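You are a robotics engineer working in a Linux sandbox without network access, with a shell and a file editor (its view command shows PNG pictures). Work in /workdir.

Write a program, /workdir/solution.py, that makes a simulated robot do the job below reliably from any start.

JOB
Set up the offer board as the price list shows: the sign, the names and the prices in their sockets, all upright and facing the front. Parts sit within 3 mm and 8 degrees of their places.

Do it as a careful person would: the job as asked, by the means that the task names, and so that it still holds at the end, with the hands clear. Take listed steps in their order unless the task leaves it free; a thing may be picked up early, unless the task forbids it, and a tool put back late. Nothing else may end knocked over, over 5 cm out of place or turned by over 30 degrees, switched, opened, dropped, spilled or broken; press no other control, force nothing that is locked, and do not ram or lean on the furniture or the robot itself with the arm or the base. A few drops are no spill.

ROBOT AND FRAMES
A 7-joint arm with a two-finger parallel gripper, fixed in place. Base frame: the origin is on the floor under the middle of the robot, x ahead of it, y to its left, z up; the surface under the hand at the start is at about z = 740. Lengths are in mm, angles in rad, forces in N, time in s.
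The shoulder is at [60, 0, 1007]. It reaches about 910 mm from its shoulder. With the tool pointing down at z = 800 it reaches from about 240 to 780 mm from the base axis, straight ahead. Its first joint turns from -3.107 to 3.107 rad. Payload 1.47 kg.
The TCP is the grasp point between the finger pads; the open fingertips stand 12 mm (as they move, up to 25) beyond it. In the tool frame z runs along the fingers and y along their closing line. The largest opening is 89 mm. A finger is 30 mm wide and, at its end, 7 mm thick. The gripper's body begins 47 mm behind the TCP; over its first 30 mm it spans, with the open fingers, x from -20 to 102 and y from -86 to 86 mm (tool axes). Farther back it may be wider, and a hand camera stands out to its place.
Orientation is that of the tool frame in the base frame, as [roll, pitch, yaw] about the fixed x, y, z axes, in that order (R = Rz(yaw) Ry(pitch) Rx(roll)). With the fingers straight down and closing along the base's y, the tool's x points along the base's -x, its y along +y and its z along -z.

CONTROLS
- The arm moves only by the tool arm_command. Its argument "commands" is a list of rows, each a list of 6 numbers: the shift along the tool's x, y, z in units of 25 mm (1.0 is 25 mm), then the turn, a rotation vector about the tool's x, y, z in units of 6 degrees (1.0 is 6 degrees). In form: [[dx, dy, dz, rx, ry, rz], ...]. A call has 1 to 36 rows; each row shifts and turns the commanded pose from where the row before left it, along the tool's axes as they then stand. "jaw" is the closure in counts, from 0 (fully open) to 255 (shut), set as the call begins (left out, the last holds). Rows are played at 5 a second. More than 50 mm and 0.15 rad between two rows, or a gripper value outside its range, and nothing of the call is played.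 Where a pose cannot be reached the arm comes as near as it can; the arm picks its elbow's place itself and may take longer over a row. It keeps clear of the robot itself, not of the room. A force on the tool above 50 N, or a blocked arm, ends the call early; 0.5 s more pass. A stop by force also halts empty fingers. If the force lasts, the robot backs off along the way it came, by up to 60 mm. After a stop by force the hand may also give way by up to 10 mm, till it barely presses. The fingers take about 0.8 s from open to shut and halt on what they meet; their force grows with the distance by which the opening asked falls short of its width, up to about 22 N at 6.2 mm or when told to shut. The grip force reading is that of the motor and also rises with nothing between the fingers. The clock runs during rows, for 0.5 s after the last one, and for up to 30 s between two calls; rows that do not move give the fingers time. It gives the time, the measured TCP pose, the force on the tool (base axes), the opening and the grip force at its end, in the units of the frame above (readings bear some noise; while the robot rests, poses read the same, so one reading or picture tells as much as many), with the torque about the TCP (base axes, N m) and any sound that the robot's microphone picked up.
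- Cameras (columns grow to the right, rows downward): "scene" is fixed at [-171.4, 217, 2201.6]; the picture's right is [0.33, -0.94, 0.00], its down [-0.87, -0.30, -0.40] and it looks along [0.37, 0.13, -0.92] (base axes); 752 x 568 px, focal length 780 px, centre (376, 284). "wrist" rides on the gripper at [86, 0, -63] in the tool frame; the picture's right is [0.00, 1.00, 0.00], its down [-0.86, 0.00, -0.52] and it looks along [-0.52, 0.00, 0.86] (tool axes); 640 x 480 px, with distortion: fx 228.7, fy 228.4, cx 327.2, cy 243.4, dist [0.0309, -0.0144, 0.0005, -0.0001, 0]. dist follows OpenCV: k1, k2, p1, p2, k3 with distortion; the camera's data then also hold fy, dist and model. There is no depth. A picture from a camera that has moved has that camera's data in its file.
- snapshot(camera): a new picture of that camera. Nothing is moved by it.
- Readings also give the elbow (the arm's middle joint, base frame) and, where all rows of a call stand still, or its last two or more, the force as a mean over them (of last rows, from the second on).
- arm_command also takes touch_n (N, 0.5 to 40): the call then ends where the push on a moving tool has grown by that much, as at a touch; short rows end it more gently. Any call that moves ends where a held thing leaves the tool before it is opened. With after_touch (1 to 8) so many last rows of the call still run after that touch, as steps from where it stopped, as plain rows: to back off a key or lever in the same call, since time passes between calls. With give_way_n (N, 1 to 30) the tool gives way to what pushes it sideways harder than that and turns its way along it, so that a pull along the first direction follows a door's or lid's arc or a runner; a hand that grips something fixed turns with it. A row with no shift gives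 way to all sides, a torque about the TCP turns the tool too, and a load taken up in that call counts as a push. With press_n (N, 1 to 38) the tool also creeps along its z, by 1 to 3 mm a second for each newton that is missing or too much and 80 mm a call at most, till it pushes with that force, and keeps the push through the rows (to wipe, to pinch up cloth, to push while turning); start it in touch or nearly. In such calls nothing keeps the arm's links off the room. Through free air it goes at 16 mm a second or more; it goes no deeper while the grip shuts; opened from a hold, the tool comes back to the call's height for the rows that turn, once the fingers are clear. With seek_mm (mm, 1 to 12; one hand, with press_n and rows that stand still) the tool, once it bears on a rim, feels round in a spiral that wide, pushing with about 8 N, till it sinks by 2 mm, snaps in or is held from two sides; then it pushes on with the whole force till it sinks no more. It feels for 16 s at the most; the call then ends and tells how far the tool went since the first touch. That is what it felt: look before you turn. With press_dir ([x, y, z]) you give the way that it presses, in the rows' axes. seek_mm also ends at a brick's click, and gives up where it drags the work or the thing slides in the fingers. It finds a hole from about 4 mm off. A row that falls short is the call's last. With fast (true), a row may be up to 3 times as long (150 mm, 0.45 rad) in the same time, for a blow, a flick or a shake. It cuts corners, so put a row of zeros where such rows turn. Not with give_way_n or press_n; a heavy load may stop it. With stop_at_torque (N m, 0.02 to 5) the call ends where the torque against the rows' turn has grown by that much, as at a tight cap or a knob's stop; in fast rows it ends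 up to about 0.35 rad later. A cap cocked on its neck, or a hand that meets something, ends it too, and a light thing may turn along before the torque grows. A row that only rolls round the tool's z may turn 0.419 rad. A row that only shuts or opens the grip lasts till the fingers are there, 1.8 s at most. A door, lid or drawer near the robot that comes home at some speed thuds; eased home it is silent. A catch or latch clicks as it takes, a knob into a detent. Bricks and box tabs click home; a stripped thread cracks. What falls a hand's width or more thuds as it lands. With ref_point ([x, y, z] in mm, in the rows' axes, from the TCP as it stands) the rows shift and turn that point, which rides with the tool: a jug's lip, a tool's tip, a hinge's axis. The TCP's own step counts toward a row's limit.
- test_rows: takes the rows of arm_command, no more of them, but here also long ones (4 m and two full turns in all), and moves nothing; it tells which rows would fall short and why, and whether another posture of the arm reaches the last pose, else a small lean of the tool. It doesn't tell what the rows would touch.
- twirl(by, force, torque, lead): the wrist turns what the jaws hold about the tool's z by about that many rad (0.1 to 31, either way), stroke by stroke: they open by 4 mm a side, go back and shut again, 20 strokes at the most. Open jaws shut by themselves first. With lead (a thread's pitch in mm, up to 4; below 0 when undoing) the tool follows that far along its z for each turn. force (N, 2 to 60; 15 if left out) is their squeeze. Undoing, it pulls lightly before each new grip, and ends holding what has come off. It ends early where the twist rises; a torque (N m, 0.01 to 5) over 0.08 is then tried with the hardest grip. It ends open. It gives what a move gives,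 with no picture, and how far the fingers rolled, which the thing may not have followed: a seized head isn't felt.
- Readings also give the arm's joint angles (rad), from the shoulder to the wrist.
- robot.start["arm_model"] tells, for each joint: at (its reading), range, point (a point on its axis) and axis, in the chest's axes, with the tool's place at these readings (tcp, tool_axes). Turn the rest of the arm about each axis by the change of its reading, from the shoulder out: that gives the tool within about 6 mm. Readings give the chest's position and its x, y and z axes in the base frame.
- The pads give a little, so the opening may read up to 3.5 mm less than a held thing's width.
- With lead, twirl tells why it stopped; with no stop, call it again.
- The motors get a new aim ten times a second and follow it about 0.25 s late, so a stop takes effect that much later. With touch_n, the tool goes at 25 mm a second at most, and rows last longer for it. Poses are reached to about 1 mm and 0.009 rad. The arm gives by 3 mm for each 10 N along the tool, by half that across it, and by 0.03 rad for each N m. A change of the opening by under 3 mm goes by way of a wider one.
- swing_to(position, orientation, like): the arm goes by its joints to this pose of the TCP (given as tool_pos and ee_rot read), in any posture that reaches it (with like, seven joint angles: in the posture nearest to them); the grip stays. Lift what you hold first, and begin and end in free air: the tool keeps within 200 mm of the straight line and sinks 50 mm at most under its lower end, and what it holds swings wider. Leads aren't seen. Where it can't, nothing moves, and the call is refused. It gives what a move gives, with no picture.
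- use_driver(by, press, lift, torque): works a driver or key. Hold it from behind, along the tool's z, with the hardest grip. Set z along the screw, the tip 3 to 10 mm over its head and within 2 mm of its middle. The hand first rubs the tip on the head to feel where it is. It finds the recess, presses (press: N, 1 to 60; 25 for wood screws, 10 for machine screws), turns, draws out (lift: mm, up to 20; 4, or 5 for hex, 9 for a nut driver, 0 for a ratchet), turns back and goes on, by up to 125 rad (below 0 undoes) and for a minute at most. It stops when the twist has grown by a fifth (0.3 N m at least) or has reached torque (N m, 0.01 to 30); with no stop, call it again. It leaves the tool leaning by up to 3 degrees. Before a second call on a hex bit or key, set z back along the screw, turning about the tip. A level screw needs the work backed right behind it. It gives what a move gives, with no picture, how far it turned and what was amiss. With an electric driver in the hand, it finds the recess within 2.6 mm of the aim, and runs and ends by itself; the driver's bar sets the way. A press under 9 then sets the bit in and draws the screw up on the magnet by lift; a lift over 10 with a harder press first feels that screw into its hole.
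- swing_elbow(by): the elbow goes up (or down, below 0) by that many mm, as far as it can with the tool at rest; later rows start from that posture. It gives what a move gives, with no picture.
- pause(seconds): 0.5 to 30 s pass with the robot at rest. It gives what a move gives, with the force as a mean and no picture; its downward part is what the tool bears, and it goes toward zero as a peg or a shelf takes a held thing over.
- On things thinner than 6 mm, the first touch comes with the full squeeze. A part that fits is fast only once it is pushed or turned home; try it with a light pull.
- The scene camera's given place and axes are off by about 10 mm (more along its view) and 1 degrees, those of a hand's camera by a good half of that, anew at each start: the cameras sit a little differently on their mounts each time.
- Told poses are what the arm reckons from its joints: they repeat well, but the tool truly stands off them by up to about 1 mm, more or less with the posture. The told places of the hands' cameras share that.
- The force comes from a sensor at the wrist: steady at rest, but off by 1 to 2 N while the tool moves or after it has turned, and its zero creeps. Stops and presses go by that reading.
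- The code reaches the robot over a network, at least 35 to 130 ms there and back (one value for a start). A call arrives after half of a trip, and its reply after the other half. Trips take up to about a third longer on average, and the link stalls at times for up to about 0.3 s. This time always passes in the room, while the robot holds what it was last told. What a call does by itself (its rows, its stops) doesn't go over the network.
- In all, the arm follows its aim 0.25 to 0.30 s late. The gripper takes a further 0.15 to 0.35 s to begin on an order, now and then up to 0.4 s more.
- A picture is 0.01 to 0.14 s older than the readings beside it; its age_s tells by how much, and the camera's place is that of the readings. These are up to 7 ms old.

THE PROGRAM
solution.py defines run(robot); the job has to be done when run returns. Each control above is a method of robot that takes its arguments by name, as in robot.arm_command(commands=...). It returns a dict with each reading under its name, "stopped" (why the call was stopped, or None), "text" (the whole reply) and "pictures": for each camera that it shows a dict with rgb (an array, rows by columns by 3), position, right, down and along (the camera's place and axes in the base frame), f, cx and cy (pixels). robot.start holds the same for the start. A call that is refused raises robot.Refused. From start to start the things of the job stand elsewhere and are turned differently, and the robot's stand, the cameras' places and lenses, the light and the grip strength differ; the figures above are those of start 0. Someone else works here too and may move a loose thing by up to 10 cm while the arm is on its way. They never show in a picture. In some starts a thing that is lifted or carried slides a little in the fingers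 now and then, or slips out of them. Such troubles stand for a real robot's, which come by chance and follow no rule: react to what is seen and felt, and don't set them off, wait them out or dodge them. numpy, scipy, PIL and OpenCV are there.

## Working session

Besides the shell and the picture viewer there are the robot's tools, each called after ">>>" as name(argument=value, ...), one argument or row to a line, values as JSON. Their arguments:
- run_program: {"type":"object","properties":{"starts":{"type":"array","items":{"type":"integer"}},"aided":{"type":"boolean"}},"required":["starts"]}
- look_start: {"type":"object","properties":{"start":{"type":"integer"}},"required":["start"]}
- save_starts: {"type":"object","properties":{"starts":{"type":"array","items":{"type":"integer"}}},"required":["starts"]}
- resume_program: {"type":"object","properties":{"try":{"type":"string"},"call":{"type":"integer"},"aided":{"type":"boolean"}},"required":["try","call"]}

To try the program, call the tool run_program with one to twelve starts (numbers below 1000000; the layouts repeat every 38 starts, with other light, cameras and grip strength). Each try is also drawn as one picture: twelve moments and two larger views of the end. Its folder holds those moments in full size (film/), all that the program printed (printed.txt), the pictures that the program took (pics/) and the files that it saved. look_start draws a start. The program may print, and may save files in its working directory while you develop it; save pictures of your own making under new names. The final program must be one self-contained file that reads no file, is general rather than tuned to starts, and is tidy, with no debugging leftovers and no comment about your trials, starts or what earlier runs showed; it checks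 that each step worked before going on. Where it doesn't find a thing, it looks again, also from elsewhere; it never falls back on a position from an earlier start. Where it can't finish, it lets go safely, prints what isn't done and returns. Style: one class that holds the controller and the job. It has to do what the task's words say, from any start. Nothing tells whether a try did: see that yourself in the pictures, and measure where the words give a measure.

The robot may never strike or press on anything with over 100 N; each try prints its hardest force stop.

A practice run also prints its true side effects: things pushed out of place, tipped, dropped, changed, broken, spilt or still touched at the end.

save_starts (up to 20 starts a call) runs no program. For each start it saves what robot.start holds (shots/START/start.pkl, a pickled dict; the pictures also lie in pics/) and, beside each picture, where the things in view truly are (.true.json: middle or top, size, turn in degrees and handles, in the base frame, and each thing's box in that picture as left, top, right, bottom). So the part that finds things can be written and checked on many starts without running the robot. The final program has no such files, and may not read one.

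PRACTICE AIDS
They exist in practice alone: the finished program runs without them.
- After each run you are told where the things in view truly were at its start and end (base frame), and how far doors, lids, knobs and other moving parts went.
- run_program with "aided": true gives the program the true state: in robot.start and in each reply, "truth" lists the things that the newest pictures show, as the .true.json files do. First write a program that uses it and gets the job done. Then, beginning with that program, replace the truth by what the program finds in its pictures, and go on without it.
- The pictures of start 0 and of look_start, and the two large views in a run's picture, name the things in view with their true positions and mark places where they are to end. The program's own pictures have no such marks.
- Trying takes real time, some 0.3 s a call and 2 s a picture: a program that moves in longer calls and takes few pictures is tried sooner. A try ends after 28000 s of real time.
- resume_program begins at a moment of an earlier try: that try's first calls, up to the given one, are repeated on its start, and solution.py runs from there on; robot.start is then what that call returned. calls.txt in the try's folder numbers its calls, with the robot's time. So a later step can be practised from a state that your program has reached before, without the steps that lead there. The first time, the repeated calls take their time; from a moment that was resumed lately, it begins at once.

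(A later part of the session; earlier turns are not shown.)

```bash
cd /workdir && sed -n 800,1170p src/40_job.py
```

```text
        costs = all_grips(kind).costs + self.resting_costs(kind, part.pose) + differences(backed(tools, 70), self.tool) / 500
        costs += 2 * (self.missed(tools) + self.missed(backed(tools, 70)))
        if socket is not None and (move := self.into_socket(part, part.pose, costs, socket)):
            return move
        helpful = [axes for axes in RESTS[:1 if part.pose[2, 2] > 0.5 else None]
                   if np.isfinite(self.resting_costs(kind, pose(axes=axes)) + self.resting_costs(kind, np.eye(4))).any()]
        for skews in SKEWS[:1 if part.propped or part.socket is not None else 2 if kind == "digit" else 3]:
            for axes, skew in itertools.product(helpful, skews):
                for move in self.stopovers(part, part.pose, costs, axes, skew):
                    if self.leads_on(part, move.target, socket):
                        return move
            for axes, skew in itertools.product(RESTS, skews):
                for move in self.stopovers(part, part.pose, costs, axes, skew):
                    return move
        return None

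    def slides(self, part):
        """Shifts by which a part can slide without meeting anything or falling, the shortest first."""
        half, obstacles, shifts = HALF[part.kind], self.obstacles(part), []
        lengths, depth = np.arange(0, 121, 3.0), abs(part.pose[2, :3]) @ half + 5
        for way in self.board[:3, :3] @ turn(Z, np.arange(0, 360, 45)) @ X:
            path = shifted(part.pose, lengths[:, None] * way)
            gaps = box_gaps(path[:, None], half[None], *map(np.array, zip(*obstacles)))[:, 0]
            free = (gaps > np.minimum(gaps[0], 0) - 2).all(1)
            ahead = path[:, :3, 3] + 10 * way
            free[1:] &= screened(ahead, ahead - depth * Z, obstacles)[1:]
            longest = lengths[np.logical_and.accumulate(free)].max()
            shifts += [length * way for length in {min(longest, 24), longest} if length >= 9]
        return sorted(shifts, key=np.linalg.norm)

    def stroke(self, part, slide):
        """The first and the last pose of the shut fingers as they push a part through a slide, or None."""
        way, own, obstacles, hand = unit(slide), [(part.pose, HALF[part.kind])], self.obstacles(part), hand_boxes(0)
        choices = grid(range(0, 360, 90), (0, 20, -20, 40), (0, -5, 5, -10, 10), (-4, 2, 8, 13))
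        choices = choices[np.argsort(abs(choices[:, 1:] + (0, 0, 4)) @ (0.2, 1, 0.5))]
        axes = np.array([tool_axes(heading(way) + yaw, tilt) for yaw, tilt, _, _ in choices])
        tools = pose(part.pose[:3, 3] + choices[:, 2:] @ [np.cross(Z, way), Z] - fingertip(0) * axes[:, :, 2], axes)
        good = clearance(tools, hand[:6], own) < -4
        while (touching := clearance(tools, hand, own) < 4).any():
            tools[touching, :3, 3] -= 2 * way
        ends = shifted(tools, slide + 5 * way)
        for share, rise in itertools.product(np.linspace(0, 1, 6), (0, 30, 70)):
            if good.any():
                poses = shifted(tools[good] + share * (ends - tools)[good], rise * Z)
                good[good] = clearance(poses, hand, obstacles if share else obstacles + own) > 1.5
        for poses in (tools, ends, shifted(tools, 70 * Z)):
            if good.any():
                good[good] = self.reachable(poses[good], obstacles)[0] & (self.missed(poses[good]) == 0)
        return (tools[good][0], ends[good][0]) if good.any() else None

    # ------------------------------------------------------------ handling a part

    def approach(self, part, socket, move):
        """Brings the open hand near a part and gives the move as planned anew from a look there, or None."""
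        for _ in range(3):
            station, label = backed(move.tool, 70), part.label
            wide = clearance(station[None], hand_boxes(70), self.obstacles())[0] > 6
            self.set_opening(max(move.opening, 70) if wide else move.opening)
            if sum(apart(self.tool, station)) > 25:
                self.travel(station)
            else:
                self.move(station, station)
            self.look()
            if part.label != label or not any(part is other for other in self.parts):
                self.misses.append(station)
                return None
            move = self.plan(part, socket)
            if move is None or sum(apart(self.tool, backed(move.tool, 70))) < 25:
                break
        return move

    def pick(self, part, move):
        station = backed(move.tool, 70)
        if sum(apart(self.tool, station)) > 25:
            self.travel(station)
        self.set_opening(move.opening)
        self.move(backed(move.tool, 55))
        self.misses.append(move.tool)
        if self.move(move.tool, stride=5, touch_n=6) and apart(self.tool, move.tool)[0] > 2.5:
            self.move(station, stride=15)
            raise RuntimeError("the fingers met something on the way to the part")
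        self.set_opening(0)
        self.forget(part)
        self.log("picked", self.reading["grip_width"], move.width)  # DEV
        excess = self.reading["grip_width"] - move.width
        if not -5 < excess < (11 if move.socket is None else 2):
            self.lose(part)
            self.set_opening(move.opening)
            self.move(station, stride=15)
            raise RuntimeError("the part is not between the pads")
        self.misses.clear()
        part.in_hand = np.linalg.inv(move.grip) if excess < 2 else np.linalg.inv(self.tool) @ part.pose
        part.width, self.held = move.width, part
        part.propped, part.socket, part.looks = False, None, 0
        self.move(shifted(self.tool, 25 * Z), stride=12)

    def check_hold(self, view):
        """Measures how the part lies in the fingers: it may have slid down or turned between the pads."""
        part, image = self.held, shade(view, PLAIN_CHANNELS[self.held.kind])
        closing, pads = abs(part.in_hand[1, :3]), pose(15 * Z)
        fingers = [(frame, half - 0.8) for frame, half in hand_boxes(max(part.width, view.opening) + 1, view.tool)[:10]]
        bare = Record(**{**vars(view), "valid": view.framed})
        spread = np.r_[1 - 0.85 * closing, 0.002 + HALF[part.kind].max() / 2500 * closing]
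        best = 0.5
        for slide, angle in itertools.product((0, 3, 6, 10, 15, 21, 28), (0, -8, 8, -18, 18)):
            turned = pads @ pose(axes=turn(Y, angle)) @ np.linalg.inv(pads) @ part.in_hand
            start = view.tool @ shifted(turned, -slide * view.tool[2, :3] * (1, 0, 1))
            frame, support, count = fit_pose(start, [bare], [image], lambda _, frame: held_edges(bare, frame, part.kind, fingers),
                                             spread, (4, 3, 2, 1.5))
            merit = support - 0.003 * slide - 0.2 * (angle != 0) / (1 + (part.kind != "digit"))
            if merit > best and count > 12:
                best, in_hand = merit, np.linalg.inv(view.tool) @ frame
        if best > 0.5:
            self.log("  hold", round(best, 2), (in_hand - part.in_hand)[:3, 3], round(apart(in_hand, part.in_hand)[1], 1))  # DEV
            part.in_hand = in_hand
        else:  # DEV
            self.log("  hold UNSEEN")  # DEV

    def holding(self, frame, rise=0.0):
        """The tool's pose that holds the part so far above a pose."""
        return shifted(frame, rise * Z) @ np.linalg.inv(self.held.in_hand)

    def height_over(self, target):
        return (self.tool @ self.held.in_hand - target)[2, 3]

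    def line_up(self, socket):
        """Holds the part above its socket. Gives its pose when seated, as the last picture shows the board."""
        for _ in range(4):
            self.travel(self.holding(self.socket_pose(socket), 70), descend=False)
            view = self.look()
            self.check_hold(view)
            if view.board is None:
                view = self.overview()
                self.travel(self.holding(self.socket_pose(socket), 70), descend=False)
            seat = self.socket_pose(socket, view.board)
            if not self.fits(self.holding(seat)[None], np.array([self.held.width + 4]), self.obstacles(), 0)[0]:
                raise RuntimeError("the part cannot be set in as it is held")
            self.log("  line up", step_between(self.tool, self.holding(seat)) * [1, 1, 1, 57, 57, 57])  # DEV
            if np.linalg.norm((self.holding(seat) - self.tool)[:2, 3]) < 40:
                return seat
        raise RuntimeError("the part could not be lined up with its socket")

    def lower(self, target, rim):
        """Lowers the held part onto a target by touch."""
        self.move(self.holding(target, max(self.height_over(target), rim + 22)), stride=20)
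        if not self.move(self.holding(target, rim + 5), stride=5, touch_n=5):
            self.move(self.holding(target, -5), stride=2.5, touch_n=7)
        self.log("  lowered", round(self.height_over(target), 1), step_between(self.holding(target), self.tool)[:2])  # DEV

    def probe(self, socket, seat):
        """Where the part bears on the rim, looks again and feels for the opening round about. Tells whether it went in."""
        depth, view = SOCKETS[socket][4], self.look(kinds=())
        self.check_hold(view)
        if apart(seat, self.socket_pose(socket))[0] > 5:
            return False
        seat, tried = self.socket_pose(socket, view.board), [self.tool]
        for x, y in PROBES:
            aim = seat @ pose((x, y, 0))
            if not SEATED < self.height_over(seat) < depth + 5:
                break
            if all(np.linalg.norm((self.holding(aim) - tool)[:2, 3]) > 0.8 for tool in tried):
                self.move(shifted(self.tool, 3 * Z), self.holding(aim, depth + 3), self.holding(aim, depth + 3))
                self.move(self.holding(aim, -5), stride=2.5, touch_n=7)
                self.log("  probed", x, y, round(self.height_over(seat), 1))  # DEV
        return self.height_over(seat) <= SEATED

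    def release(self):
        part, self.held = self.held, None
        part.pose, part.distance = levelled(self.tool @ part.in_hand), 300
        self.parts.append(part)
        self.set_opening(max(part.width, self.reading["grip_width"]) + 8)
        self.move(backed(self.tool, 30), backed(self.tool, 70), stride=15)
        return part

    def insert(self, socket):
        """Sets the held part into its socket, lets go and looks whether it sits there."""
        for _ in range(2):
            seat = self.line_up(socket)
            self.lower(seat, SOCKETS[socket][4])
            if self.height_over(seat) < 2 or self.probe(socket, seat):
                part = self.release()
                self.seat(part, socket)
                if (self.shows(self.look(), part) or 0) < 0.87:
                    self.doubt(part)
                return
            self.move(shifted(self.tool, 15 * Z), stride=12)
        self.strays += [(kind, seat[:3, 3]) for kind in ("name", "digit")]
        raise RuntimeError("the part does not go into its socket")

    def seat(self, part, socket):
        part.socket, part.pose, part.propped = socket, self.socket_pose(socket), False

    def in_place(self, frame, socket):
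        corners = CORNERS * HALF[SOCKETS[socket][0]]
        return abs(apply(frame, corners) - apply(self.socket_pose(socket), corners)).max() < SEATED

    def doubt(self, part):
        """Finds out afresh how a part lies that was thought to be seated."""
        self.forget(part)
        self.set_opening(max(self.opening, 40))
        found = self.pinpoint(part.kind, part.pose[:3, 3])
        if found is None:
            self.lose(part)
        elif found.label is None and any(self.in_place(found.pose @ flip, part.socket) for flip in FLIPS):
            self.forget(found)
            self.parts.append(part)

    def stand_down(self, target):
        """Stands the held part on the table or in a tray. If it does not land as expected, it is looked for anew."""
        self.travel(self.holding(target, 25), descend=False)
        self.check_hold(self.look())
        self.lower(target, 0)
        landed = abs(self.height_over(target)) < 5
        part = self.release()
        if not landed:
            self.lose(part)

    def put_down(self):
        """Stands the held part on a free place, whichever way up the grip allows."""
        part = self.held
        for axes in RESTS:
            for stop in self.stops(part, axes, self.tool[:3, 3]):
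                if self.fits(self.holding(stop)[None], np.array([part.width + 8]), self.obstacles())[0]:
                    return self.stand_down(stop)
        raise RuntimeError("there is no place to put the part down")

    def carry(self, part, socket):
        """Makes the next move with a part. Tells whether there is one."""
        move = self.plan(part, socket)
        if move is None:
            return False
        move = self.approach(part, socket, move)
        if move is not None:
            self.log("move", self.show(move.tool), "open", round(move.opening), "to", move.socket,  # DEV
                     self.show(move.target) if move.socket is None else "", "grip", move.grip[:3, 3])  # DEV
            self.pick(part, move)
            if move.socket is None:
                self.stand_down(move.target)
            else:
                self.insert(socket)
        return True

    def push(self, part, slide):
        """Slides a part with the shut fingers, as far as it goes easily. Tells whether they can get at it."""
        stroke = self.stroke(part, slide)
        if stroke is None:
            return False
        first, last = stroke
        self.log("PUSH", slide @ self.board[:3, :3], self.show(first))  # DEV
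        self.set_opening(0)
        self.travel(shifted(first, 70 * Z))
        self.misses.append(first)
        if not self.move(first, stride=5, touch_n=5):
            self.move(last, stride=4, touch_n=4)
        self.log("  pushed to", apart(self.tool, last)[0])  # DEV
        part.pose = shifted(part.pose, (self.tool - first)[:3, 3] * (1, 1, 0))
        self.lose(part)
        back = shifted(self.tool, -3 * unit(slide))
        self.move(back, shifted(back, 70 * Z), stride=15)
        return True

    def loosen(self, part):
        """Makes room round a part that the fingers cannot take: slides it along or takes a neighbour away."""
        slides, costs = self.slides(part), all_grips(part.kind).costs + self.resting_costs(part.kind, part.pose)
        self.log("LOOSEN", len(slides))  # DEV
        for slide in slides:
            if next(self.takes(part, shifted(part.pose, slide), costs), None) and self.push(part, slide):
                return
        others = [other for other in self.parts if other is not part and other.label in self.wanted]
        gaps = [clearance(other.pose[None], [(np.eye(4), HALF[other.kind])], [(part.pose, HALF[part.kind])])[0] for other in others]
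        if any(self.carry(others[index], None) for index in np.argsort(gaps) if gaps[index] < 25):
            return
        part.stuck = not any(self.push(part, slide) for slide in reversed(slides))

    def serve(self, socket):
        """Makes one move towards filling a socket."""
        part = self.find(SOCKETS[socket][0], self.wanted[socket])
        self.log("serve", socket, part.label, self.show(part.pose))  # DEV
        homes = [home for home in (socket, *range(len(SOCKETS))) if self.wanted[home] == part.label and not self.seated(home)]
        for home in homes:
            if self.in_place(part.pose, home):
                return self.seat(part, home)
        others = self.part_boxes(part) + peg_boxes(self.board)
        homes = [home for home in homes if clearance(self.socket_pose(home)[None], [(np.eye(4), HALF[part.kind])], others)[0] > 0]
        if not self.carry(part, homes[0] if homes else None):
            self.loosen(part)

    def recover(self):
        """After a mishap: rises, puts down what is still held, and looks at what lies below."""
        below = np.r_[self.tool[:2, 3], self.table_z]
        if self.held is None:
            self.set_opening(max(self.opening, 12))
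        self.move(shifted(self.tool, 30 * Z), stride=15)
        if self.held is not None:
            self.put_down()
        elif not self.strays:
            self.look_at(below, Z, 300)

    def fill(self, socket):
        """Works at a socket till it is filled, and tells whether it is."""
        for _ in range(15):
            try:
                if self.held is not None:
                    self.put_down()
                self.serve(socket)
            except LookupError as trouble:
                self.log("NOT FOUND", traceback.format_exc()[-300:])  # DEV
                print(f"'{self.wanted[socket]}': {trouble}")
                break
            except Exception as mishap:
                print(f"'{self.wanted[socket]}': {mishap}")
                self.log("MISHAP", mishap, self.show(self.tool), "" if type(mishap) is RuntimeError else traceback.format_exc())  # DEV
                with contextlib.suppress(RuntimeError, self.robot.Refused):
                    self.recover()
            if self.seated(socket):
                return True
        return False

    def fill_all(self):
        """Fills the sockets from the lowest step up, also those that had to be emptied again on the way."""
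        failed = []
        for _ in range(3 * len(SOCKETS)):
            socket = next((socket for socket in range(len(SOCKETS)) if not self.seated(socket) and socket not in failed), None)
            if socket is not None and not self.fill(socket):
                failed.append(socket)

    def inspect(self):
        """Looks the board over from the front; a part that does not show in its socket is looked at closely."""
        self.set_opening(OPEN)
        above, views = self.overview().tool, []
        for part in [part for part in self.parts if part.socket is not None]:
            oblique = [view for view in views if unit((view.pose - part.pose)[:3, 3])[2] < 0.94]
            if not any((self.shows(view, part) or 0) > 0.8 for view in oblique):
                views.append(self.look_at(part.pose[:3, 3], self.board[:3, :3] @ (0, -0.6, 1), 230))
                if (self.shows(views[-1], part) or 0) < 0.75:
                    self.doubt(part)
        self.travel(above)

    def let_go(self):
        """Leaves the hand empty and well above the table."""
        with contextlib.suppress(RuntimeError, self.robot.Refused):
            if self.held is not None:
                self.put_down()
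        with contextlib.suppress(RuntimeError, self.robot.Refused):
            if self.held is not None:
                self.move(shifted(self.tool, (self.table_z - self.tool[2, 3]) * Z), stride=5, touch_n=5)
                self.release()
            self.move(shifted(self.tool, max(self.table_z + 230 - self.tool[2, 3], 0) * Z), stride=20)

    def run(self):
        sockets = range(len(SOCKETS))
        for _ in range(4):
            try:
                if None in self.wanted:
                    self.survey()
                self.fill_all()
                self.inspect()
                if all(map(self.seated, sockets)):
                    break
            except Exception as mishap:
                self.log("FATAL", traceback.format_exc())  # DEV
                print(f"Interrupted: {mishap}")
        self.let_go()
        missing = [self.wanted[socket] or f"socket {socket + 1}" for socket in sockets if not self.seated(socket)]
        print(f"Not done: {', '.join(missing)}" if missing else "The offer board is set up.")


def run(robot):
    OfferBoardJob(robot).run()
```

```bash
cd /workdir && cat src/00_head.py src/30_grips.py src/24_parts.py
```

```text
"""Sets up the offer board as the price list shows.

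The hand camera is calibrated on the board, reads the list and finds the parts. Each part is then
stood upright if need be, carried to its socket, lined up by sight and set in by touch.
Lengths are in mm. A pose is a 4 x 4 matrix; a thing's own frame has its front towards -y.
"""
import base64
import contextlib
import functools
import itertools
from types import SimpleNamespace as Record

import cv2
import numpy as np
from scipy.optimize import least_squares
from scipy.spatial.transform import Rotation

TABLE_Z = 740.0
SHOULDER = np.array([60.0, 0, 1007])
MAST = np.array([-105.0, 110])
CAMERA = np.array([86.0, 0, -63])
OPEN = 88.8
SKEWS = ((0,), (-15, 15, -28, 28), (-40, 40))
STRETCHED, FOLDED, TWISTED = 0.55, 2.8, 1.5
TRAY_FLOOR, TRAY_RIM = 4.0, 12.0
HALF = {"digit": np.array([13.0, 9, 18]), "name": np.array([44.0, 9, 18]), "sign": np.array([80.0, 7, 28])}
NAMES = ("SOY SAUCE", "OYSTER SAUCE", "SUGAR", "VINEGAR")
LABELS = {"digit": tuple("0123456789"), "name": NAMES, "sign": ("SPECIAL OFFER",)}

# The board: its steps as (front, back, height), and its sockets as (kind, x, y, rim height, depth),
# row by row from the lowest step, the sign's last.
BOARD_HALF_WIDTH = 130.0
STEPS = ((-101, -43, 15.7), (-43, 15, 47.8), (15, 73, 79.9), (73, 101, 116.0))
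SOCKETS = tuple((kind, x, front + 20, top, 7.0) for front, _, top in STEPS[:3]
                for kind, x in (("name", -74), ("digit", 12), ("digit", 64), ("digit", 104))
                ) + (("sign", 0, 87, 116.0, 10.0),)
PEGS = tuple((38, front + 13, top + 3.5) for front, _, top in STEPS[:3])
PLAY, CHAMFER = 0.6, 1.8
SEATED = 3.0
PROBES = 1.7 * np.array([(0, 0), (1, 0), (-1, 0), (0, 1), (0, -1), (1, 1), (-1, -1), (1, -1), (-1, 1)])
ROUNDING = 0.3

# The price list leans back on its stand. Its fields as (x, y, half width, half height), from the middle of its foot.
SHEET_LEAN, SHEET_HALF_WIDTH, SHEET_HEIGHT = 30.0, 210.0, 300.0
FIELDS = tuple((x, y, half, 26.0) for y in (76.6, 132.8, 188.6)
               for x, half in ((-95.3, 83.0), (26.4, 22.5), (98.4, 22.5), (153.4, 22.5)))
TRAYS = {"grey": (125.0, 105.0), "green": (100.0, 140.0)}
BASKET = (148.0, 215.0, 85.0)

X, Y, Z = np.eye(3)
UPRIGHT, FLAT, ON_END = np.eye(3), np.array([X, -Z, Y]), np.array([Z, Y, -X])
RESTS = (UPRIGHT, ON_END, ON_END.T, FLAT.T, FLAT)
FLIPS = tuple(np.diag(signs) for signs in ((1.0, 1, 1, 1), (1.0, -1, -1, 1), (-1.0, 1, -1, 1), (-1.0, -1, 1, 1)))

# Where the lettering stands on a face or a field of the list: its greatest width and height and how far above
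# the middle, then the same and the strength of a bar (the underline, or the Chinese name).
LAYOUTS = {("digit", "top"): (20, 11.8, 1.9, (13, 2, -6.7, 1.0)), ("digit", "front"): (22, 23.5, 4, None),
           ("name", "top"): (75.1, 11.45, 0, None), ("name", "front"): (74.8, 9.75, -3.45, (27, 12.5, 9.4, 0.6)),
           ("sign", "front"): (138.5, 25.5, 6, None),
           ("digit", "list"): (40, 40.5, 0, None), ("name", "list"): (143.5, 24, 0, None)}
PRINTED = 18.0
CORNERS = np.array(list(itertools.product((-1.0, 1.0), repeat=3)))


# ---------------------------------------------------------------- ways to hold a part

@functools.lru_cache(None)
def all_grips(kind):
    """Poses of the tool in a part's frame, the width between the pads, and a cost that is low for a firm grip."""
    half, poses, widths, costs = HALF[kind], [], [], []
    for axis in np.flatnonzero(half < 30):
        width, first, second = 2 * half[axis], np.eye(3)[axis - 1], np.eye(3)[axis - 2]
        steps = [np.unique(np.r_[0, [way * (h - inset) for inset in (-5.5, -3.5, 0, 3, 7, 11, 15, 28, 50) if inset < h for way in (-1, 1)]])
                 for h in half[[axis - 1, axis - 2]]]
        middles = grid(*steps) @ [first, second]
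        pad = grid(np.linspace(-13, 13, 7), [0], np.linspace(-13, 9, 7))
        for side, angle in itertools.product((-1, 1), range(0, 360, 10)):
            closing = side * np.eye(3)[axis]
            axes = np.array([np.cross(closing, first), closing, first]).T @ turn(Y, angle)
            overlap = (abs(middles[:, None] + pad @ axes.T) < half).all(2).mean(1)
            tools = pose(middles - (fingertip(width) - 10) * axes[:, 2], axes)
            keep = (overlap > 0.22) & (clearance(tools, hand_boxes(width)[10:], [(np.eye(4), half)]) > 4)
            poses.append(tools[keep])
            widths.append(np.full(keep.sum(), width))
            costs.append(2 * np.maximum(0.65 - overlap[keep], 0) + np.linalg.norm(middles[keep] * (1, 1, 0.3), axis=1) / 30)
    return Record(poses=np.concatenate(poses), widths=np.concatenate(widths), costs=np.concatenate(costs))


def grip_costs(kind, frame, floor):
    """What each grip costs at a part that rests on a floor: infinite if the fingers cannot come at it that way."""
    grips = all_grips(kind)
    tools = frame @ grips.poses
    tilt = np.degrees(np.arctan2(tools[:, 2, 0], -tools[:, 2, 2]))
    room = tools[:, 2, 3] + fingertip(grips.widths) * tools[:, 2, 2] - 15 * abs(tools[:, 2, 0]) - floor
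    cost = abs(tilt) / 40 + np.maximum(6 - room, 0) / 6
    return np.where((abs(tools[:, 2, 1]) < 0.6) & (tilt > -62) & (tilt < 72) & (room > 2.5), cost, np.inf)


def backed(tools, distance):
    """The poses from which the hand comes to the given ones: partly from behind, partly from above."""
    return shifted(tools, distance * unit(Z - tools[..., :3, 2]))


def new_part(kind, frame):
    """What is known of a part. It is propped if it does not rest flat on the table or in a tray."""
    return Record(kind=kind, pose=frame, label=None, votes=np.zeros((4, len(LABELS[kind]))), score=0.0, distance=np.inf,
                  looks=0, propped=False, stuck=False, socket=None)


def part_edge_table(half):
    """Rows of (point, direction, normals of the two faces that meet there)."""
    rows = []
    for axis, first, second in itertools.product(range(3), (-1, 1), (-1, 1)):
        along, normals = np.eye(3)[axis], np.eye(3)[[axis - 1, axis - 2]] * [[first], [second]]
        for place in np.linspace(-1, 1, int(np.sqrt(half[axis]) * 1.4) + 1) * (half[axis] - 2.5):
            rows.append([along * place + normals.sum(0) * (half - ROUNDING), along, *normals])
    return np.array(rows)


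PART_EDGES = {kind: part_edge_table(half) for kind, half in HALF.items()}
PLAIN_CHANNELS = {"digit": (0, 2), "name": (0, 1, 2), "sign": (0, 1, 2)}


def part_edges(view, frame, kind, hiders):
    """A part's edges in sight. The white top of a name is brighter than all round it."""
    points, along, normals = PART_EDGES[kind][:, 0], PART_EDGES[kind][:, 1], PART_EDGES[kind][:, 2:]
    eye, world = view.pose[:3, 3], apply(frame, points)
    facing = np.einsum("nij,nj->ni", normals, unit((eye - world) @ frame[:3, :3]))
    keep = (facing.max(1) > 0.03) & in_sight(view, world) & ~screened(world + 6 * unit(eye - world), eye, hiders, 1.5)
    rise = normals @ frame[2, :3]
    on_top = (rise.max(1) > 0.9) & (kind == "name")
    outward = np.where(on_top[:, None], normals[np.arange(len(points)), rise.argmin(1)], normals.sum(1))
    return placed_edges(frame, points, along, outward, -1 * on_top, keep)


def outline_scores(view, image, kind, axes, middles):
    """How well a part fits the image at each of some nearby middles: its colour (first channel) should
    end at its outline, and its top should be brighter (second channel) than all round it."""
    points, along, normals = (PART_EDGES[kind][:, k] @ axes.T for k in (0, 1, slice(2, 4)))
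    way = view.pose[:3, 3] - middles.mean(0)
    facing = np.einsum("nij,nj->ni", normals, way - points)
    rim, top = facing[:, 0] * facing[:, 1] < 0, normals[..., 2].max(1) > normals[..., 2].max() - 0.01
    across = unit(np.cross(along, way - points)) * max(2.0, np.linalg.norm(way) / 130)
    outward = np.where(top[:, None], normals.sum(1) * (1, 1, 0), normals.sum(1))
    across *= np.sign(np.sum(across * outward, 1))[:, None]
    inside, outside = (sample(image, project(view, middles[:, None] + (points + side * across)[rim | top])) for side in (-1, 1))
    rim, top = rim[rim | top], top[rim | top]
    colour = (inside[:, rim, 0].mean(1) + inside[:, top, 0].mean(1)) / 2 - outside[:, rim, 0].mean(1)
    return 0.6 * colour + np.clip(inside - outside, -0.4, 0.4)[:, top, 1].mean(1)


def search_part(view, image, kind, pixels, ground):
    """The likeliest pose for each way of resting, of a part whose middle shows at one of the pixels."""
    found = []
    for rest in (UPRIGHT, FLAT, ON_END):
        height = ground + abs(rest[2]) @ HALF[kind]
        cells = np.unique(np.round(on_level(view, pixels, height)[:, :2] / 3), axis=0) * 3
        middles = np.c_[cells, np.full(len(cells), height)][::1 + len(cells) // 600]
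        step = 120 / (abs(rest[0]) @ HALF[kind]) ** 0.9
        turns = turn(Z, np.arange(0, 180, step)) @ rest
        scores = np.array([outline_scores(view, image, kind, axes, middles) for axes in turns])
        i, j = np.unravel_index(scores.argmax(), scores.shape)
        found.append(pose(middles[j], turns[i]))
    return found


def silhouette_scores(frames, kind, views, images):
    """For poses of a part, the images' sum over its silhouettes, as a share of their usual area."""
    half, total = HALF[kind], 0
    counts = np.ceil(np.sqrt(half) * 1.1).astype(int)
    for view, image in zip(views, images):
        way = np.einsum("nij,ni->nj", frames[:, :3, :3], unit(view.pose[:3, 3] - frames[:, :3, 3]))
        for axis in range(3):
            face = grid(*([1] if k == axis else (np.arange(n) + 0.5) * 2 / n - 1 for k, n in enumerate(counts))) * half
            points = frames[:, None, :3, 3] + (face * np.sign(way)[:, None]) @ np.swapaxes(frames[:, :3, :3], 1, 2)
            total = total + sample(image, project(view, points)).mean(1) * abs(way[:, axis]) / half[axis]
    return total / (len(views) * np.sum(0.5 / half))


def search_silhouettes(kind, views, images, middle):
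    """Poses near a point, turned any way, whose silhouettes best fill the images' positive parts."""
    chance = np.random.default_rng(0)
    spread = 8 + HALF[kind][0] / 5
    frames = pose(middle + chance.normal(0, spread, (20000, 3)), Rotation.from_quat(chance.normal(size=(20000, 4))).as_matrix())
    frames = frames[np.argsort(-silhouette_scores(frames, kind, views, images))[:60]]
    levers = np.sqrt(np.sum(HALF[kind] ** 2) - HALF[kind] ** 2)
    for size in np.geomspace(5, 0.8, 10):
        steps = chance.normal(0, size, (60 * 60, 6)) * (np.arange(60 * 60) % 60 > 0)[:, None]
        tries = np.repeat(frames, 60, 0) @ pose(steps[:, :3], Rotation.from_rotvec(1.5 * steps[:, 3:] / levers).as_matrix())
        scores = silhouette_scores(tries, kind, views, images).reshape(60, 60)
        frames = tries[np.arange(60) * 60 + scores.argmax(1)]
    found = []
    for frame in frames[np.argsort(-scores.max(1))]:
        if all(differences(frame @ np.array(FLIPS), other).min() > 8 for other in found):
            found.append(frame)
    return found[:12]


def face_points(face, half_width, half_height, spacing=0.5):
    """A table of points on a face, laid out as it is read."""
    columns, rows = (np.arange(spacing / 2 - half, half, spacing) for half in (half_width, half_height))
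    return apply(face, np.stack(np.meshgrid(columns, -rows, [0.0]), -1)[:, :, 0])


@functools.lru_cache(None)
def artwork(label, layout, half_width, half_height):
    """The print of a face at two cells to the mm."""
    rows, columns, packed = GLYPHS[label]
    bits = np.unpackbits(np.frombuffer(base64.b85decode(packed), np.uint8))[:rows * columns].reshape(rows, columns)
    width, height, rise, bar = layout
    x, y, _ = np.moveaxis(face_points(np.eye(4), half_width, half_height), 2, 0)
    scale = max(columns / width, rows / height)
    art = sample(bits, np.dstack([x * scale + (columns - 1) / 2, (rise - y) * scale + (rows - 1) / 2]))
    if bar:
        art[(abs(x) < bar[0] / 2) & (abs(y - bar[2]) < bar[1] / 2)] = bar[3]
    return art


def ink(view, points, kind):
    """How much print there is at a table of points on one face."""
    red, green, _ = np.moveaxis(sample(view.rgb, project(view, points), cv2.INTER_CUBIC) + 4, 2, 0)
    if kind == "name":
        return 1 - green / np.percentile(green, 85, axis=1)[:, None]
    return green / red if kind == "sign" else 1 - green / red


def fineness(view, face):
    """Pixels per mm of a face's width and of its height, or below 0 if it is turned away."""
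    middle, right, up = project(view, apply(face, [(0, 0, 0), X, Y]))
    right, up = right - middle, up - middle
    return (right[1] * up[0] - right[0] * up[1]) / (np.linalg.norm([up, right], axis=1) + 1e-9)


def read_face(view, face, half_width, half_height, kind, place, hiders=()):
    """For each label of the kind, the evidence that the face bears it rather than nothing."""
    layout, votes = LAYOUTS.get((kind, place)), np.zeros(len(LABELS[kind]))
    fine, corners = fineness(view, face), apply(face, grid((-0.8, 0, 0.8), (-0.8, 0, 0.8), [1]) * (half_width, half_height, 2))
    if layout is None or not in_sight(view, corners).all() or screened(corners, view.pose[:3, 3], hiders).any():
        return votes
    weight = ramp(fine[1] * layout[1], 4, 11) * ramp(fine[0], 0.15, 0.35)
    if weight == 0:
        return votes
    border = 4 if kind != "digit" or place == "list" else 2
    seen = ink(view, face_points(face, half_width, half_height)[border:-border, border:-border], kind)
    seen = cv2.GaussianBlur(np.float32(seen), (0, 0), 0.8)
    for index, label in enumerate(LABELS[kind]):
        blur = np.hypot(1.5 / fine, 0.8)
        art = cv2.GaussianBlur(artwork(label, layout, half_width, half_height), (0, 0), sigmaX=blur[0], sigmaY=blur[1])
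        shared = cv2.matchTemplate(art, seen, cv2.TM_CCOEFF).max() / seen.size
        spread = art[border:-border, border:-border].var()
        gain = np.clip(shared / spread, 0.12, 1.2)
        misfit = max(seen.var() - 2 * gain * shared + gain ** 2 * spread, 0)
        votes[index] = weight * np.log((seen.var() + 4e-4) / (misfit + 4e-4))
    return votes


def read_part(view, frame, kind, hiders):
    """The evidence for each label (columns) and for each way that the part may be flipped (rows)."""
    x, y, z = HALF[kind]
    return np.array([read_face(view, frame @ flip @ pose(z * Z), x, y, kind, "top", hiders) +
                     read_face(view, frame @ flip @ pose(-y * Y, FLAT), x, PRINTED, kind, "front", hiders) for flip in FLIPS])


def held_edges(view, frame, kind, fingers):
    """The edges of a part in the fingers."""
    points, along, normals = PART_EDGES[kind][:, 0], PART_EDGES[kind][:, 1], PART_EDGES[kind][:, 2:]
    eye, world = view.pose[:3, 3], apply(frame, points)
    facing = np.einsum("nij,nj->ni", normals, unit((eye - world) @ frame[:3, :3]))
    keep = (facing.max(1) > 0.03) & in_sight(view, world) & ~screened(world, eye, fingers)
    return placed_edges(frame, points, along, normals.sum(1), np.zeros(len(points)), keep)
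```

```bash
cd /workdir && cat lg.sh; cat off.py; cat pv.py; cat dev.py; cat build.py; ./lg.sh 021_start50 2000 | wc
```

```text
#!/bin/bash
grep -v "^  new\|^  gone\|^calibrate\|^  board [0-9]\|^furn\|^  File\|^    \|^Traceback\|^$" runs/$1/log.txt | awk '/^-- picture/{printf "[%s] ",$3; next}{print}' | cut -c1-${3:-170} | tail -n ${2:-20}
import glob, pickle, time, sys, types, json
import numpy as np
np.set_printoptions(precision=2,suppress=True,linewidth=200)
src=''.join(open(f).read() for f in sorted(glob.glob('/workdir/src/*.py')))
open('/workdir/job.py','w').write(src)
from job import *
import job, traceback; job.traceback=traceback
from truths import *
from mosaic import mosaic
def show(frame):
    a = frame[:3, :3]
    return "[%.0f %.0f %.0f|yaw %.0f up %.2f %.2f %.2f]" % (*frame[:3, 3], heading(a[:, 0]) if abs(a[2, 0]) < .97 else heading(a[:, 1]) - 90, *a[2])
OfferBoardJob.show=staticmethod(show); OfferBoardJob.log=lambda s,*a: print(*a) if getattr(s,'verbose',0) else None
OfferBoardJob.keep_state=lambda s: None
def tool_of(r): return pose(r['tool_pos'],Rotation.from_euler('xyz',r['ee_rot']).as_matrix())
def load(st,run='005'):
    L=pickle.load(open(f'/workdir/runs/{run}_start{st}/log.pkl','rb'))
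    J=OfferBoardJob(types.SimpleNamespace(start=start(st%38)))
    for t,r,s in L:
        if 'wrist' not in s['pictures'] or r is None: continue
        v=make_view(s['pictures']['wrist'],tool_of(r),r['grip_width']); v.tag=t; v.truth=s.get('truth'); J.aim_view(v); J.views.append(v)
    J.wood=wood_tint(J.views[1])
    for v in J.views: v.wood=wood_tint(v,J.wood)
    return J
def true_board(v):
    t=[t for t in v.truth if t['name']=='offer board'][0]; return np.array([*t['centre'][:2],t['yaw']])
def xyy(b): return np.array([b[0,3],b[1,3],heading(b[:3,0])])
SETS=(25,22,6,19,7,18,14,3)
ALL=SETS+(13,15,21,28,32,37)
def loadc(st):
    J=load(st,"005" if st in SETS else "006"); J.mount,J.board,J.table_z=pickle.load(open(f'/workdir/tmp/cal{st}.pkl','rb')); J.calibrated=True
    for v in J.views: J.aim_view(v)
    return J
WORD=dict(zip('zero one two three four five six seven eight nine'.split(),'0123456789'))
def true_parts(st,v=None):
    """upright parts etc. from the union of start truth and the view's truth"""
    T=list(v.truth) if v is not None else []
    out=[]
    for t in T:
        n=t['name']
        if 'block' in n or 'sign' in n:
            kind='sign' if 'sign' in n else 'name' if 'name' in n else 'digit'
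            label='SPECIAL OFFER' if kind=='sign' else n.replace(' name block','').upper() if kind=='name' else WORD[n.split()[1]]
            out.append(Record(kind=kind,label=label,tilt=t['tilt'],pose=level_pose(*t['centre'],t['yaw']),raw=t))
    return out
def true_thing(v,name):
    for t in v.truth:
        if t['name']==name: return t
def draw_box(im,v,frame,half,col,scale=1,org=(0,0)):
    P=(project(v,apply(frame,CORNERS*half))-org+.5)*scale-.5
    for i in range(8):
        for b in (1,2,4):
            if not i&b: cv2.line(im,tuple(np.round(P[i]*16).clip(-1e6,1e6).astype(int)),tuple(np.round(P[i|b]*16).clip(-1e6,1e6).astype(int)),col,1,cv2.LINE_AA,4)
def crop(v,point,r=40,scale=4,img=None):
    c=project(v,np.array(point)).round().astype(int)-r
    src=v.rgb[...,::-1] if img is None else cv2.cvtColor((img*255).clip(0,255).astype(np.uint8),cv2.COLOR_GRAY2BGR)
    im=cv2.warpAffine(np.ascontiguousarray(src),np.float32([[1,0,-c[0]],[0,1,-c[1]]]),(2*r,2*r))
    return cv2.resize(im,None,fx=scale,fy=scale,interpolation=cv2.INTER_CUBIC),c
def replay_views(run):
    st,calls=pickle.load(open(f'/workdir/runs/{run}/calls.pkl','rb')); r=st; V=[None]
    for i,(name,k,rep) in enumerate(calls):
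        if 'tool_pos' in rep: r=rep
        if name=='snapshot':
            p=dict(list(rep['pictures'].values())[0]); p['rgb']=cv2.imdecode(p['rgb'],1)
            v=make_view(p,tool_of(r),r['grip_width']); v.truth=rep.get('truth'); v.call=i+1; v.reading=r; V.append(v)
    return st,calls,V
def gam(v,g=.75): return (255*(v.rgb[...,::-1]/255.)**g).astype(np.uint8)
class Replay:
    class Refused(Exception): pass
    def __init__(s, run):
        s.start, s.calls = pickle.load(open(f'/workdir/runs/{run}/calls.pkl','rb')); s.i = 0
    def __getattr__(s, name):
        def call(**k):
            n, kk, r = s.calls[s.i]; s.i += 1
            assert n == name, (n, name, s.i)
            if name == 'snapshot':
                r = {**r, 'pictures': {c: {**p, 'rgb': cv2.imdecode(p['rgb'], 1)} for c, p in r['pictures'].items()}}
            return r
        return call
def job_at(run, k, cache={}):
    """the job as it stood when picture k was taken, and that view (with maps)"""
    if run not in cache:
        cache.clear(); cache[run]=replay_views(run)+(pickle.load(open(f'/workdir/runs/{run}/states.pkl','rb')),)
    st,calls,V,S=cache[run]
    import copy
    J=OfferBoardJob(types.SimpleNamespace(start=st)); vars(J).update(copy.deepcopy(S[k])); v=copy.copy(V[k]); J.reading=v.reading; J.aim_view(v)
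    if J.wood is not None: v.maps=colours(v,wood_tint(v,J.wood))
    return J,v
def states(run): return pickle.load(open(f'/workdir/runs/{run}/states.pkl','rb'))

def wrapped(d): return (d+180)%360-180
from off import *
run=sys.argv[1]; st,calls,V=replay_views(run); ks=[int(a) for a in sys.argv[2:]]
mosaic([gam(V[k]) for k in ks],'tmp/a.png',min(3,len(ks)) if len(ks)!=4 else 2,1.0 if len(ks)>4 or len(ks)==3 else 1.3,ks)


# ---- practice only
import copy, pickle, time, traceback
np.set_printoptions(precision=1, suppress=True, linewidth=200)
def _show(frame):
    a = frame[:3, :3]
    return "[%.0f %.0f %.0f|yaw %.0f up %.2f %.2f %.2f]" % (*frame[:3, 3], heading(a[:, 0]) if abs(a[2, 0]) < .97 else heading(a[:, 1]) - 90, *a[2])
class _Spy:
    def __init__(s, robot): s.r = robot; s.start = robot.start; s.Refused = robot.Refused; s.calls = []; s.out = open('log.txt', 'w', buffering=1); s.time = 0; s.pic = 0
    def __getattr__(s, name):
        def call(**k):
            r = getattr(s.r, name)(**k)
            keep = {a: b for a, b in r.items() if a != 'pictures' or name == 'snapshot'}
            if name == 'snapshot':
                s.pic += 1
                keep['pictures'] = {c: {**p, 'rgb': cv2.imencode('.png', p['rgb'])[1]} for c, p in r['pictures'].items()}
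                print('-- picture', s.pic, 'call', len(s.calls) + 1, 't', s.time, file=s.out)
            s.calls.append((name, k, keep)); s.time = r.get('time', s.time)
            if r.get('stopped') and 'touch_n' not in k and 'seek_mm' not in k: print('STOPPED', name, r['stopped'], file=s.out)
            if 'would fall short' in r: print('SHORT', r['would fall short'], file=s.out)
            extra = [l for l in r.get('text', '').split('\n') if 'sound' in l or 'heard' in l]
            if extra: print('SOUND', extra, file=s.out)
            return r
        return call
def run(robot):
    spy = _Spy(robot)
    OfferBoardJob.log = lambda self, *a: print(*a, file=spy.out)
    OfferBoardJob.show = staticmethod(_show)
    states = [None]
    def keep(self):
        states.append(copy.deepcopy({k: v for k, v in vars(self).items() if k not in ('robot', 'views', 'reading')}))
    OfferBoardJob.keep_state = keep
    t = time.process_time()
    try:
        job = OfferBoardJob(spy)
        if 'RESUME' in globals():
            def miss(entry):
                r = entry[2]
                return abs(r['time'] - robot.start['time']) / 10 + np.abs(np.subtract(r['tool_pos'], robot.start['tool_pos'])).sum()
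            name, picture, _ = min(RESUME, key=miss)
            folder = '/workdir/runs/%s/' % name
            spy.start = pickle.load(open(folder + 'calls.pkl', 'rb'))[0]
            vars(job).update(pickle.load(open(folder + 'states.pkl', 'rb'))[picture])
        globals().get('experiment', OfferBoardJob.run)(job)
    except Exception:
        print(traceback.format_exc()[-700:]); print(traceback.format_exc(), file=spy.out)
    print('cpu %.0f s, robot %.0f s, %d pictures' % (time.process_time() - t, spy.time, spy.pic))
    pickle.dump(({a: b for a, b in spy.start.items() if a != 'pictures'}, spy.calls), open('calls.pkl', 'wb'))
    pickle.dump(states, open('states.pkl', 'wb'))
import glob,sys,re
src=''.join(open(f).read() for f in sorted(glob.glob('/workdir/src/*.py')))
if len(sys.argv)>1 and sys.argv[1]=='final': src=''.join(l for l in src.splitlines(True) if not l.rstrip().endswith('# DEV'))
else: src+=open('/workdir/dev.py').read()
if len(sys.argv)>2:
    src+='\n'+open(sys.argv[2]).read()
    import pickle
    R=[]
    for a in sys.argv[3:]:
        run,pic=a.split(':'); calls=pickle.load(open(f'/workdir/runs/{run}/calls.pkl','rb'))[1]
        i=[i for i,c in enumerate(calls) if c[0]=='snapshot'][int(pic)-1]
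        while 'tool_pos' not in calls[i][2]: i-=1
        R.append((run,int(pic),{k:calls[i][2][k] for k in ('time','tool_pos')})); print('resume',run,'at call',i+1)
    if R: src+='\nRESUME=%r\n'%R
open('/workdir/solution.py','w').write(src)
compile(src,'solution.py','exec')
    934    8486   46277
```

```bash
cd /workdir && grep -n -E "serve|MISHAP|NOT FOUND|FATAL|DROP|PUSH|LOOSEN|^.{0,30}move" runs/021_start50/log.txt | cut -c1-190 | head -150
```

```text
34:serve 0 SUGAR [469 677 758|yaw -161 up 0.00 -0.00 1.00]
36:move [481 679 780|yaw 47 up 0.34 -0.00 -0.94] open 59 to None [224 414 759|yaw -112 up 0.00 0.00 1.00] grip [-10.9   0.   21.1]
43:serve 0 SUGAR [225 415 759|yaw -112 up 0.00 -0.00 1.00]
46:move [225 415 781|yaw 68 up -0.00 0.00 -1.00] open 36 to 0  grip [-0.  0. 22.]
61:serve 1 3 [657 439 759|yaw 25 up 0.00 -0.00 1.00]
63:move [647 433 781|yaw 25 up 0.17 0.00 -0.98] open 26 to 1  grip [-12.6   0.   21.8]
73:serve 2 6 [563 364 763|yaw -22 up 0.00 -0.00 1.00]
76:move [563 364 785|yaw -21 up -0.00 -0.00 -1.00] open 36 to 2  grip [ 0.  0. 22.]
90:serve 3 0 [322 300 759|yaw 156 up 0.00 0.00 1.00]
93:move [322 301 781|yaw -24 up 0.00 0.00 -1.00] open 26 to 3  grip [-0.  0. 22.]
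103:serve 4 OYSTER SAUCE [69 586 763|yaw -46 up -0.00 -0.00 1.00]
106:move [69 586 785|yaw 134 up 0.00 0.00 -1.00] open 36 to 4  grip [-0.  0. 22.]
108:TEST DROP [6.3 5.  0. ]
110:MISHAP test drop [316 548 931|yaw 135 up -0.00 0.00 -1.00] 
159:serve 4 None [284 521 775|yaw -47 up 0.01 0.04 -1.00]
160:LOOSEN 6
161:PUSH [-24.   0.   0.] [329 476 807|yaw -45 up 0.00 0.00 -1.00]
180:serve 4 None [265 539 775|yaw 135 up -0.00 0.01 -1.00]
184:move [232 572 808|yaw -45 up 0.64 -0.01 -0.77] open 36 to None [224 414 785|yaw -247 up 1.00 0.00 0.00] grip [ 46.6   0.  -33. ]
276:NOT FOUND     ~~~~~~~~~~^^^^^^^^
277:  File "solution.py", line 1848, in serve
283:serve 5 5 [357 332 759|yaw -177 up -0.00 0.00 1.00]
286:move [358 332 781|yaw 2 up 0.00 0.00 -1.00] open 36 to 5  grip [-0.  0. 22.]
296:serve 6 8 [420 205 759|yaw -177 up -0.00 0.00 1.00]
299:move [422 205 781|yaw -177 up -0.00 -0.00 -1.00] open 36 to 6  grip [-2.  0. 22.]
301:TEST DROP [-8.7  4.8  0. ]
303:MISHAP test drop [397 451 940|yaw -45 up -0.00 -0.00 -1.00] 
321:serve 6 None [436 436 797|yaw 68 up 0.01 1.00 -0.00]
325:move [429 417 814|yaw 68 up 0.94 -0.00 -0.33] open 54 to None [542 349 758|yaw -144 up -1.00 0.00 0.00] grip [-19.4  17.4   0. ]
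333:serve 6 8 [539 351 758|yaw -144 up -1.00 0.00 -0.00]
336:move [525 340 777|yaw 36 up 0.77 -0.00 -0.64] open 36 to None [542 349 763|yaw 81 up 0.00 0.00 1.00] grip [-19.6   0.   18.5]
342:serve 6 8 [542 350 762|yaw 81 up 0.00 -0.00 1.00]
345:move [541 350 785|yaw -99 up 0.00 -0.00 -1.00] open 36 to 6  grip [-0.  0. 22.]
360:serve 7 0 [586 448 759|yaw -35 up 0.00 0.00 1.00]
363:move [587 449 781|yaw -37 up 0.00 0.00 -1.00] open 36 to 7  grip [ 0.  0. 22.]
377:serve 8 SOY SAUCE [136 714 763|yaw -166 up -0.00 0.00 1.00]
379:move [121 710 785|yaw 14 up 0.00 -0.00 -1.00] open 36 to 8  grip [16.  0. 22.]
381:TEST DROP [  0.1   1.6 -43.8]
382:MISHAP test drop [362 576 894|yaw 136 up 0.00 -0.00 -1.00] 
393:serve 8 SOY SAUCE [346 579 828|yaw -45 up 0.00 0.94 0.34]
394:LOOSEN 11
395:PUSH [66. -0.  0.] [300 624 849|yaw -45 up 0.00 0.00 -1.00]
407:serve 8 SOY SAUCE [346 579 828|yaw -45 up -0.00 0.94 0.34]
408:LOOSEN 11
409:PUSH [66.  0.  0.] [302 623 848|yaw 45 up 0.00 0.00 -1.00]
421:serve 8 SOY SAUCE [346 579 828|yaw -45 up -0.00 0.94 0.34]
422:LOOSEN 11
423:PUSH [66.  0.  0.] [301 624 848|yaw 135 up 0.00 0.00 -1.00]
434:serve 8 SOY SAUCE [346 579 828|yaw -45 up -0.00 0.94 0.34]
435:LOOSEN 11
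436:PUSH [63. -0.  0.] [302 623 849|yaw -135 up 0.00 0.00 -1.00]
447:serve 8 SOY SAUCE [346 579 828|yaw -45 up 0.00 0.94 0.34]
448:LOOSEN 11
449:PUSH [66. -0.  0.] [296 617 853|yaw -135 up -0.34 0.00 -0.94]
460:serve 8 SOY SAUCE [346 579 828|yaw -45 up 0.00 0.94 0.34]
461:LOOSEN 11
462:PUSH [63. -0.  0.] [296 617 853|yaw 45 up 0.34 0.00 -0.94]
474:serve 8 SOY SAUCE [346 579 828|yaw -45 up 0.00 0.94 0.34]
475:LOOSEN 11
476:PUSH [66.  0.  0.] [302 623 853|yaw -45 up -0.34 0.00 -0.94]
488:serve 8 SOY SAUCE [346 579 828|yaw -45 up -0.00 0.94 0.34]
489:LOOSEN 11
490:PUSH [66. -0.  0.] [302 622 853|yaw 135 up 0.34 0.00 -0.94]
501:serve 8 SOY SAUCE [346 579 828|yaw -45 up -0.00 0.94 0.33]
502:LOOSEN 11
503:PUSH [66.  0.  0.] [291 612 855|yaw 45 up 0.64 0.00 -0.77]
515:serve 8 SOY SAUCE [346 579 828|yaw -45 up 0.00 0.94 0.34]
516:LOOSEN 11
517:PUSH [66.  0.  0.] [303 621 855|yaw 135 up 0.64 0.00 -0.77]
529:serve 8 SOY SAUCE [346 579 828|yaw -45 up 0.00 0.95 0.32]
530:LOOSEN 11
531:PUSH [66.  0.  0.] [294 617 861|yaw 135 up 0.00 0.00 -1.00]
542:serve 8 SOY SAUCE [346 579 828|yaw -45 up 0.00 0.94 0.34]
543:LOOSEN 11
544:PUSH [66.  0.  0.] [299 611 860|yaw -135 up 0.00 0.00 -1.00]
555:serve 8 SOY SAUCE [346 579 828|yaw -45 up 0.00 0.94 0.34]
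556:LOOSEN 11
557:PUSH [66.  0.  0.] [294 617 861|yaw -45 up 0.00 0.00 -1.00]
570:serve 8 SOY SAUCE [346 579 828|yaw -45 up -0.00 0.94 0.34]
571:LOOSEN 11
572:PUSH [66. -0.  0.] [299 611 861|yaw 45 up 0.00 0.00 -1.00]
584:serve 9 SOY SAUCE [346 579 828|yaw -45 up 0.00 0.94 0.34]
585:LOOSEN 11
586:PUSH [66.  0.  0.] [298 613 864|yaw 135 up 0.34 0.00 -0.94]
597:serve 9 SOY SAUCE [346 579 828|yaw -45 up 0.00 0.94 0.34]
598:LOOSEN 11
599:PUSH [66.  0.  0.] [298 612 864|yaw -45 up -0.34 0.00 -0.94]
612:serve 9 SOY SAUCE [346 579 828|yaw -45 up -0.00 0.95 0.31]
613:LOOSEN 11
614:PUSH [-45.   0.   0.] [391 534 848|yaw 135 up 0.00 0.00 -1.00]
626:serve 9 SOY SAUCE [345 579 828|yaw -45 up -0.00 0.94 0.34]
627:LOOSEN 11
628:PUSH [-45.   0.   0.] [389 536 849|yaw -135 up 0.00 0.00 -1.00]
640:serve 9 SOY SAUCE [345 580 828|yaw -45 up 0.00 0.94 0.34]
641:LOOSEN 11
642:PUSH [-45.   0.   0.] [390 535 848|yaw -45 up 0.00 0.00 -1.00]
654:serve 9 SOY SAUCE [345 580 828|yaw -45 up -0.00 0.94 0.34]
655:LOOSEN 11
656:PUSH [-45.   0.   0.] [389 536 848|yaw 45 up 0.00 0.00 -1.00]
668:serve 9 SOY SAUCE [345 580 828|yaw -45 up 0.00 0.94 0.34]
669:LOOSEN 11
670:PUSH [-45.   0.   0.] [383 530 853|yaw -135 up -0.34 0.00 -0.94]
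681:serve 9 SOY SAUCE [345 580 828|yaw -45 up 0.00 0.94 0.34]
682:LOOSEN 11
683:PUSH [-45.   0.   0.] [383 530 853|yaw 45 up 0.34 0.00 -0.94]
695:serve 9 SOY SAUCE [345 580 828|yaw -45 up 0.00 0.94 0.34]
696:LOOSEN 11
697:PUSH [-45.   0.   0.] [396 529 853|yaw 135 up 0.34 0.00 -0.94]
708:serve 9 SOY SAUCE [345 580 828|yaw -45 up 0.00 0.94 0.34]
709:LOOSEN 11
710:PUSH [-45.   0.   0.] [389 536 853|yaw 135 up -0.34 0.00 -0.94]
722:serve 9 SOY SAUCE [345 580 828|yaw -45 up 0.00 0.94 0.34]
723:LOOSEN 9
724:PUSH [-42.   0.   0.] [389 536 853|yaw -45 up 0.34 0.00 -0.94]
737:serve 9 SOY SAUCE [345 580 828|yaw -45 up -0.00 0.94 0.34]
738:LOOSEN 11
739:PUSH [-45.   0.   0.] [396 529 853|yaw -45 up -0.34 0.00 -0.94]
751:serve 9 SOY SAUCE [345 580 828|yaw -45 up 0.00 0.94 0.34]
752:LOOSEN 11
753:PUSH [-45.   0.   0.] [378 525 855|yaw 45 up 0.64 0.00 -0.77]
765:serve 9 SOY SAUCE [345 580 828|yaw -45 up 0.00 0.94 0.34]
766:LOOSEN 11
767:PUSH [-45.   0.   0.] [388 537 855|yaw -45 up 0.64 0.00 -0.77]
778:serve 9 SOY SAUCE [345 580 828|yaw -45 up -0.00 0.94 0.34]
779:LOOSEN 11
780:PUSH [-45.   0.   0.] [397 528 855|yaw 135 up 0.64 0.00 -0.77]
792:serve 10 SOY SAUCE [345 580 828|yaw -45 up 0.00 0.94 0.33]
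793:LOOSEN 11
794:PUSH [-45.   0.   0.] [378 533 861|yaw 45 up 0.00 0.00 -1.00]
806:serve 10 SOY SAUCE [345 580 828|yaw -45 up 0.00 0.94 0.34]
807:LOOSEN 11
808:PUSH [-45.   0.   0.] [383 527 860|yaw 135 up 0.00 0.00 -1.00]
819:serve 10 SOY SAUCE [345 580 828|yaw -45 up 0.00 0.94 0.34]
820:LOOSEN 11
821:PUSH [-45.   0.   0.] [378 533 861|yaw -135 up 0.00 0.00 -1.00]
832:serve 10 SOY SAUCE [345 580 828|yaw -45 up -0.00 0.94 0.34]
833:LOOSEN 11
834:PUSH [-45.   0.   0.] [383 527 861|yaw -45 up 0.00 0.00 -1.00]
846:serve 10 SOY SAUCE [345 580 828|yaw -45 up 0.00 0.94 0.34]
847:LOOSEN 11
848:PUSH [-45.   0.   0.] [388 523 864|yaw -45 up -0.34 0.00 -0.94]
860:serve 10 SOY SAUCE [345 580 828|yaw -45 up -0.00 0.94 0.34]
861:LOOSEN 11
862:PUSH [-45.   0.   0.] [379 532 864|yaw -45 up 0.34 0.00 -0.94]
874:serve 10 SOY SAUCE [345 580 828|yaw -45 up -0.00 0.94 0.34]
875:LOOSEN 11
876:PUSH [-45.   0.   0.] [386 524 864|yaw 135 up 0.34 0.00 -0.94]
887:serve 10 SOY SAUCE [345 580 829|yaw -45 up 0.00 0.94 0.33]
888:LOOSEN 11
889:PUSH [-45.   0.   0.] [379 532 864|yaw 135 up -0.34 0.00 -0.94]
```

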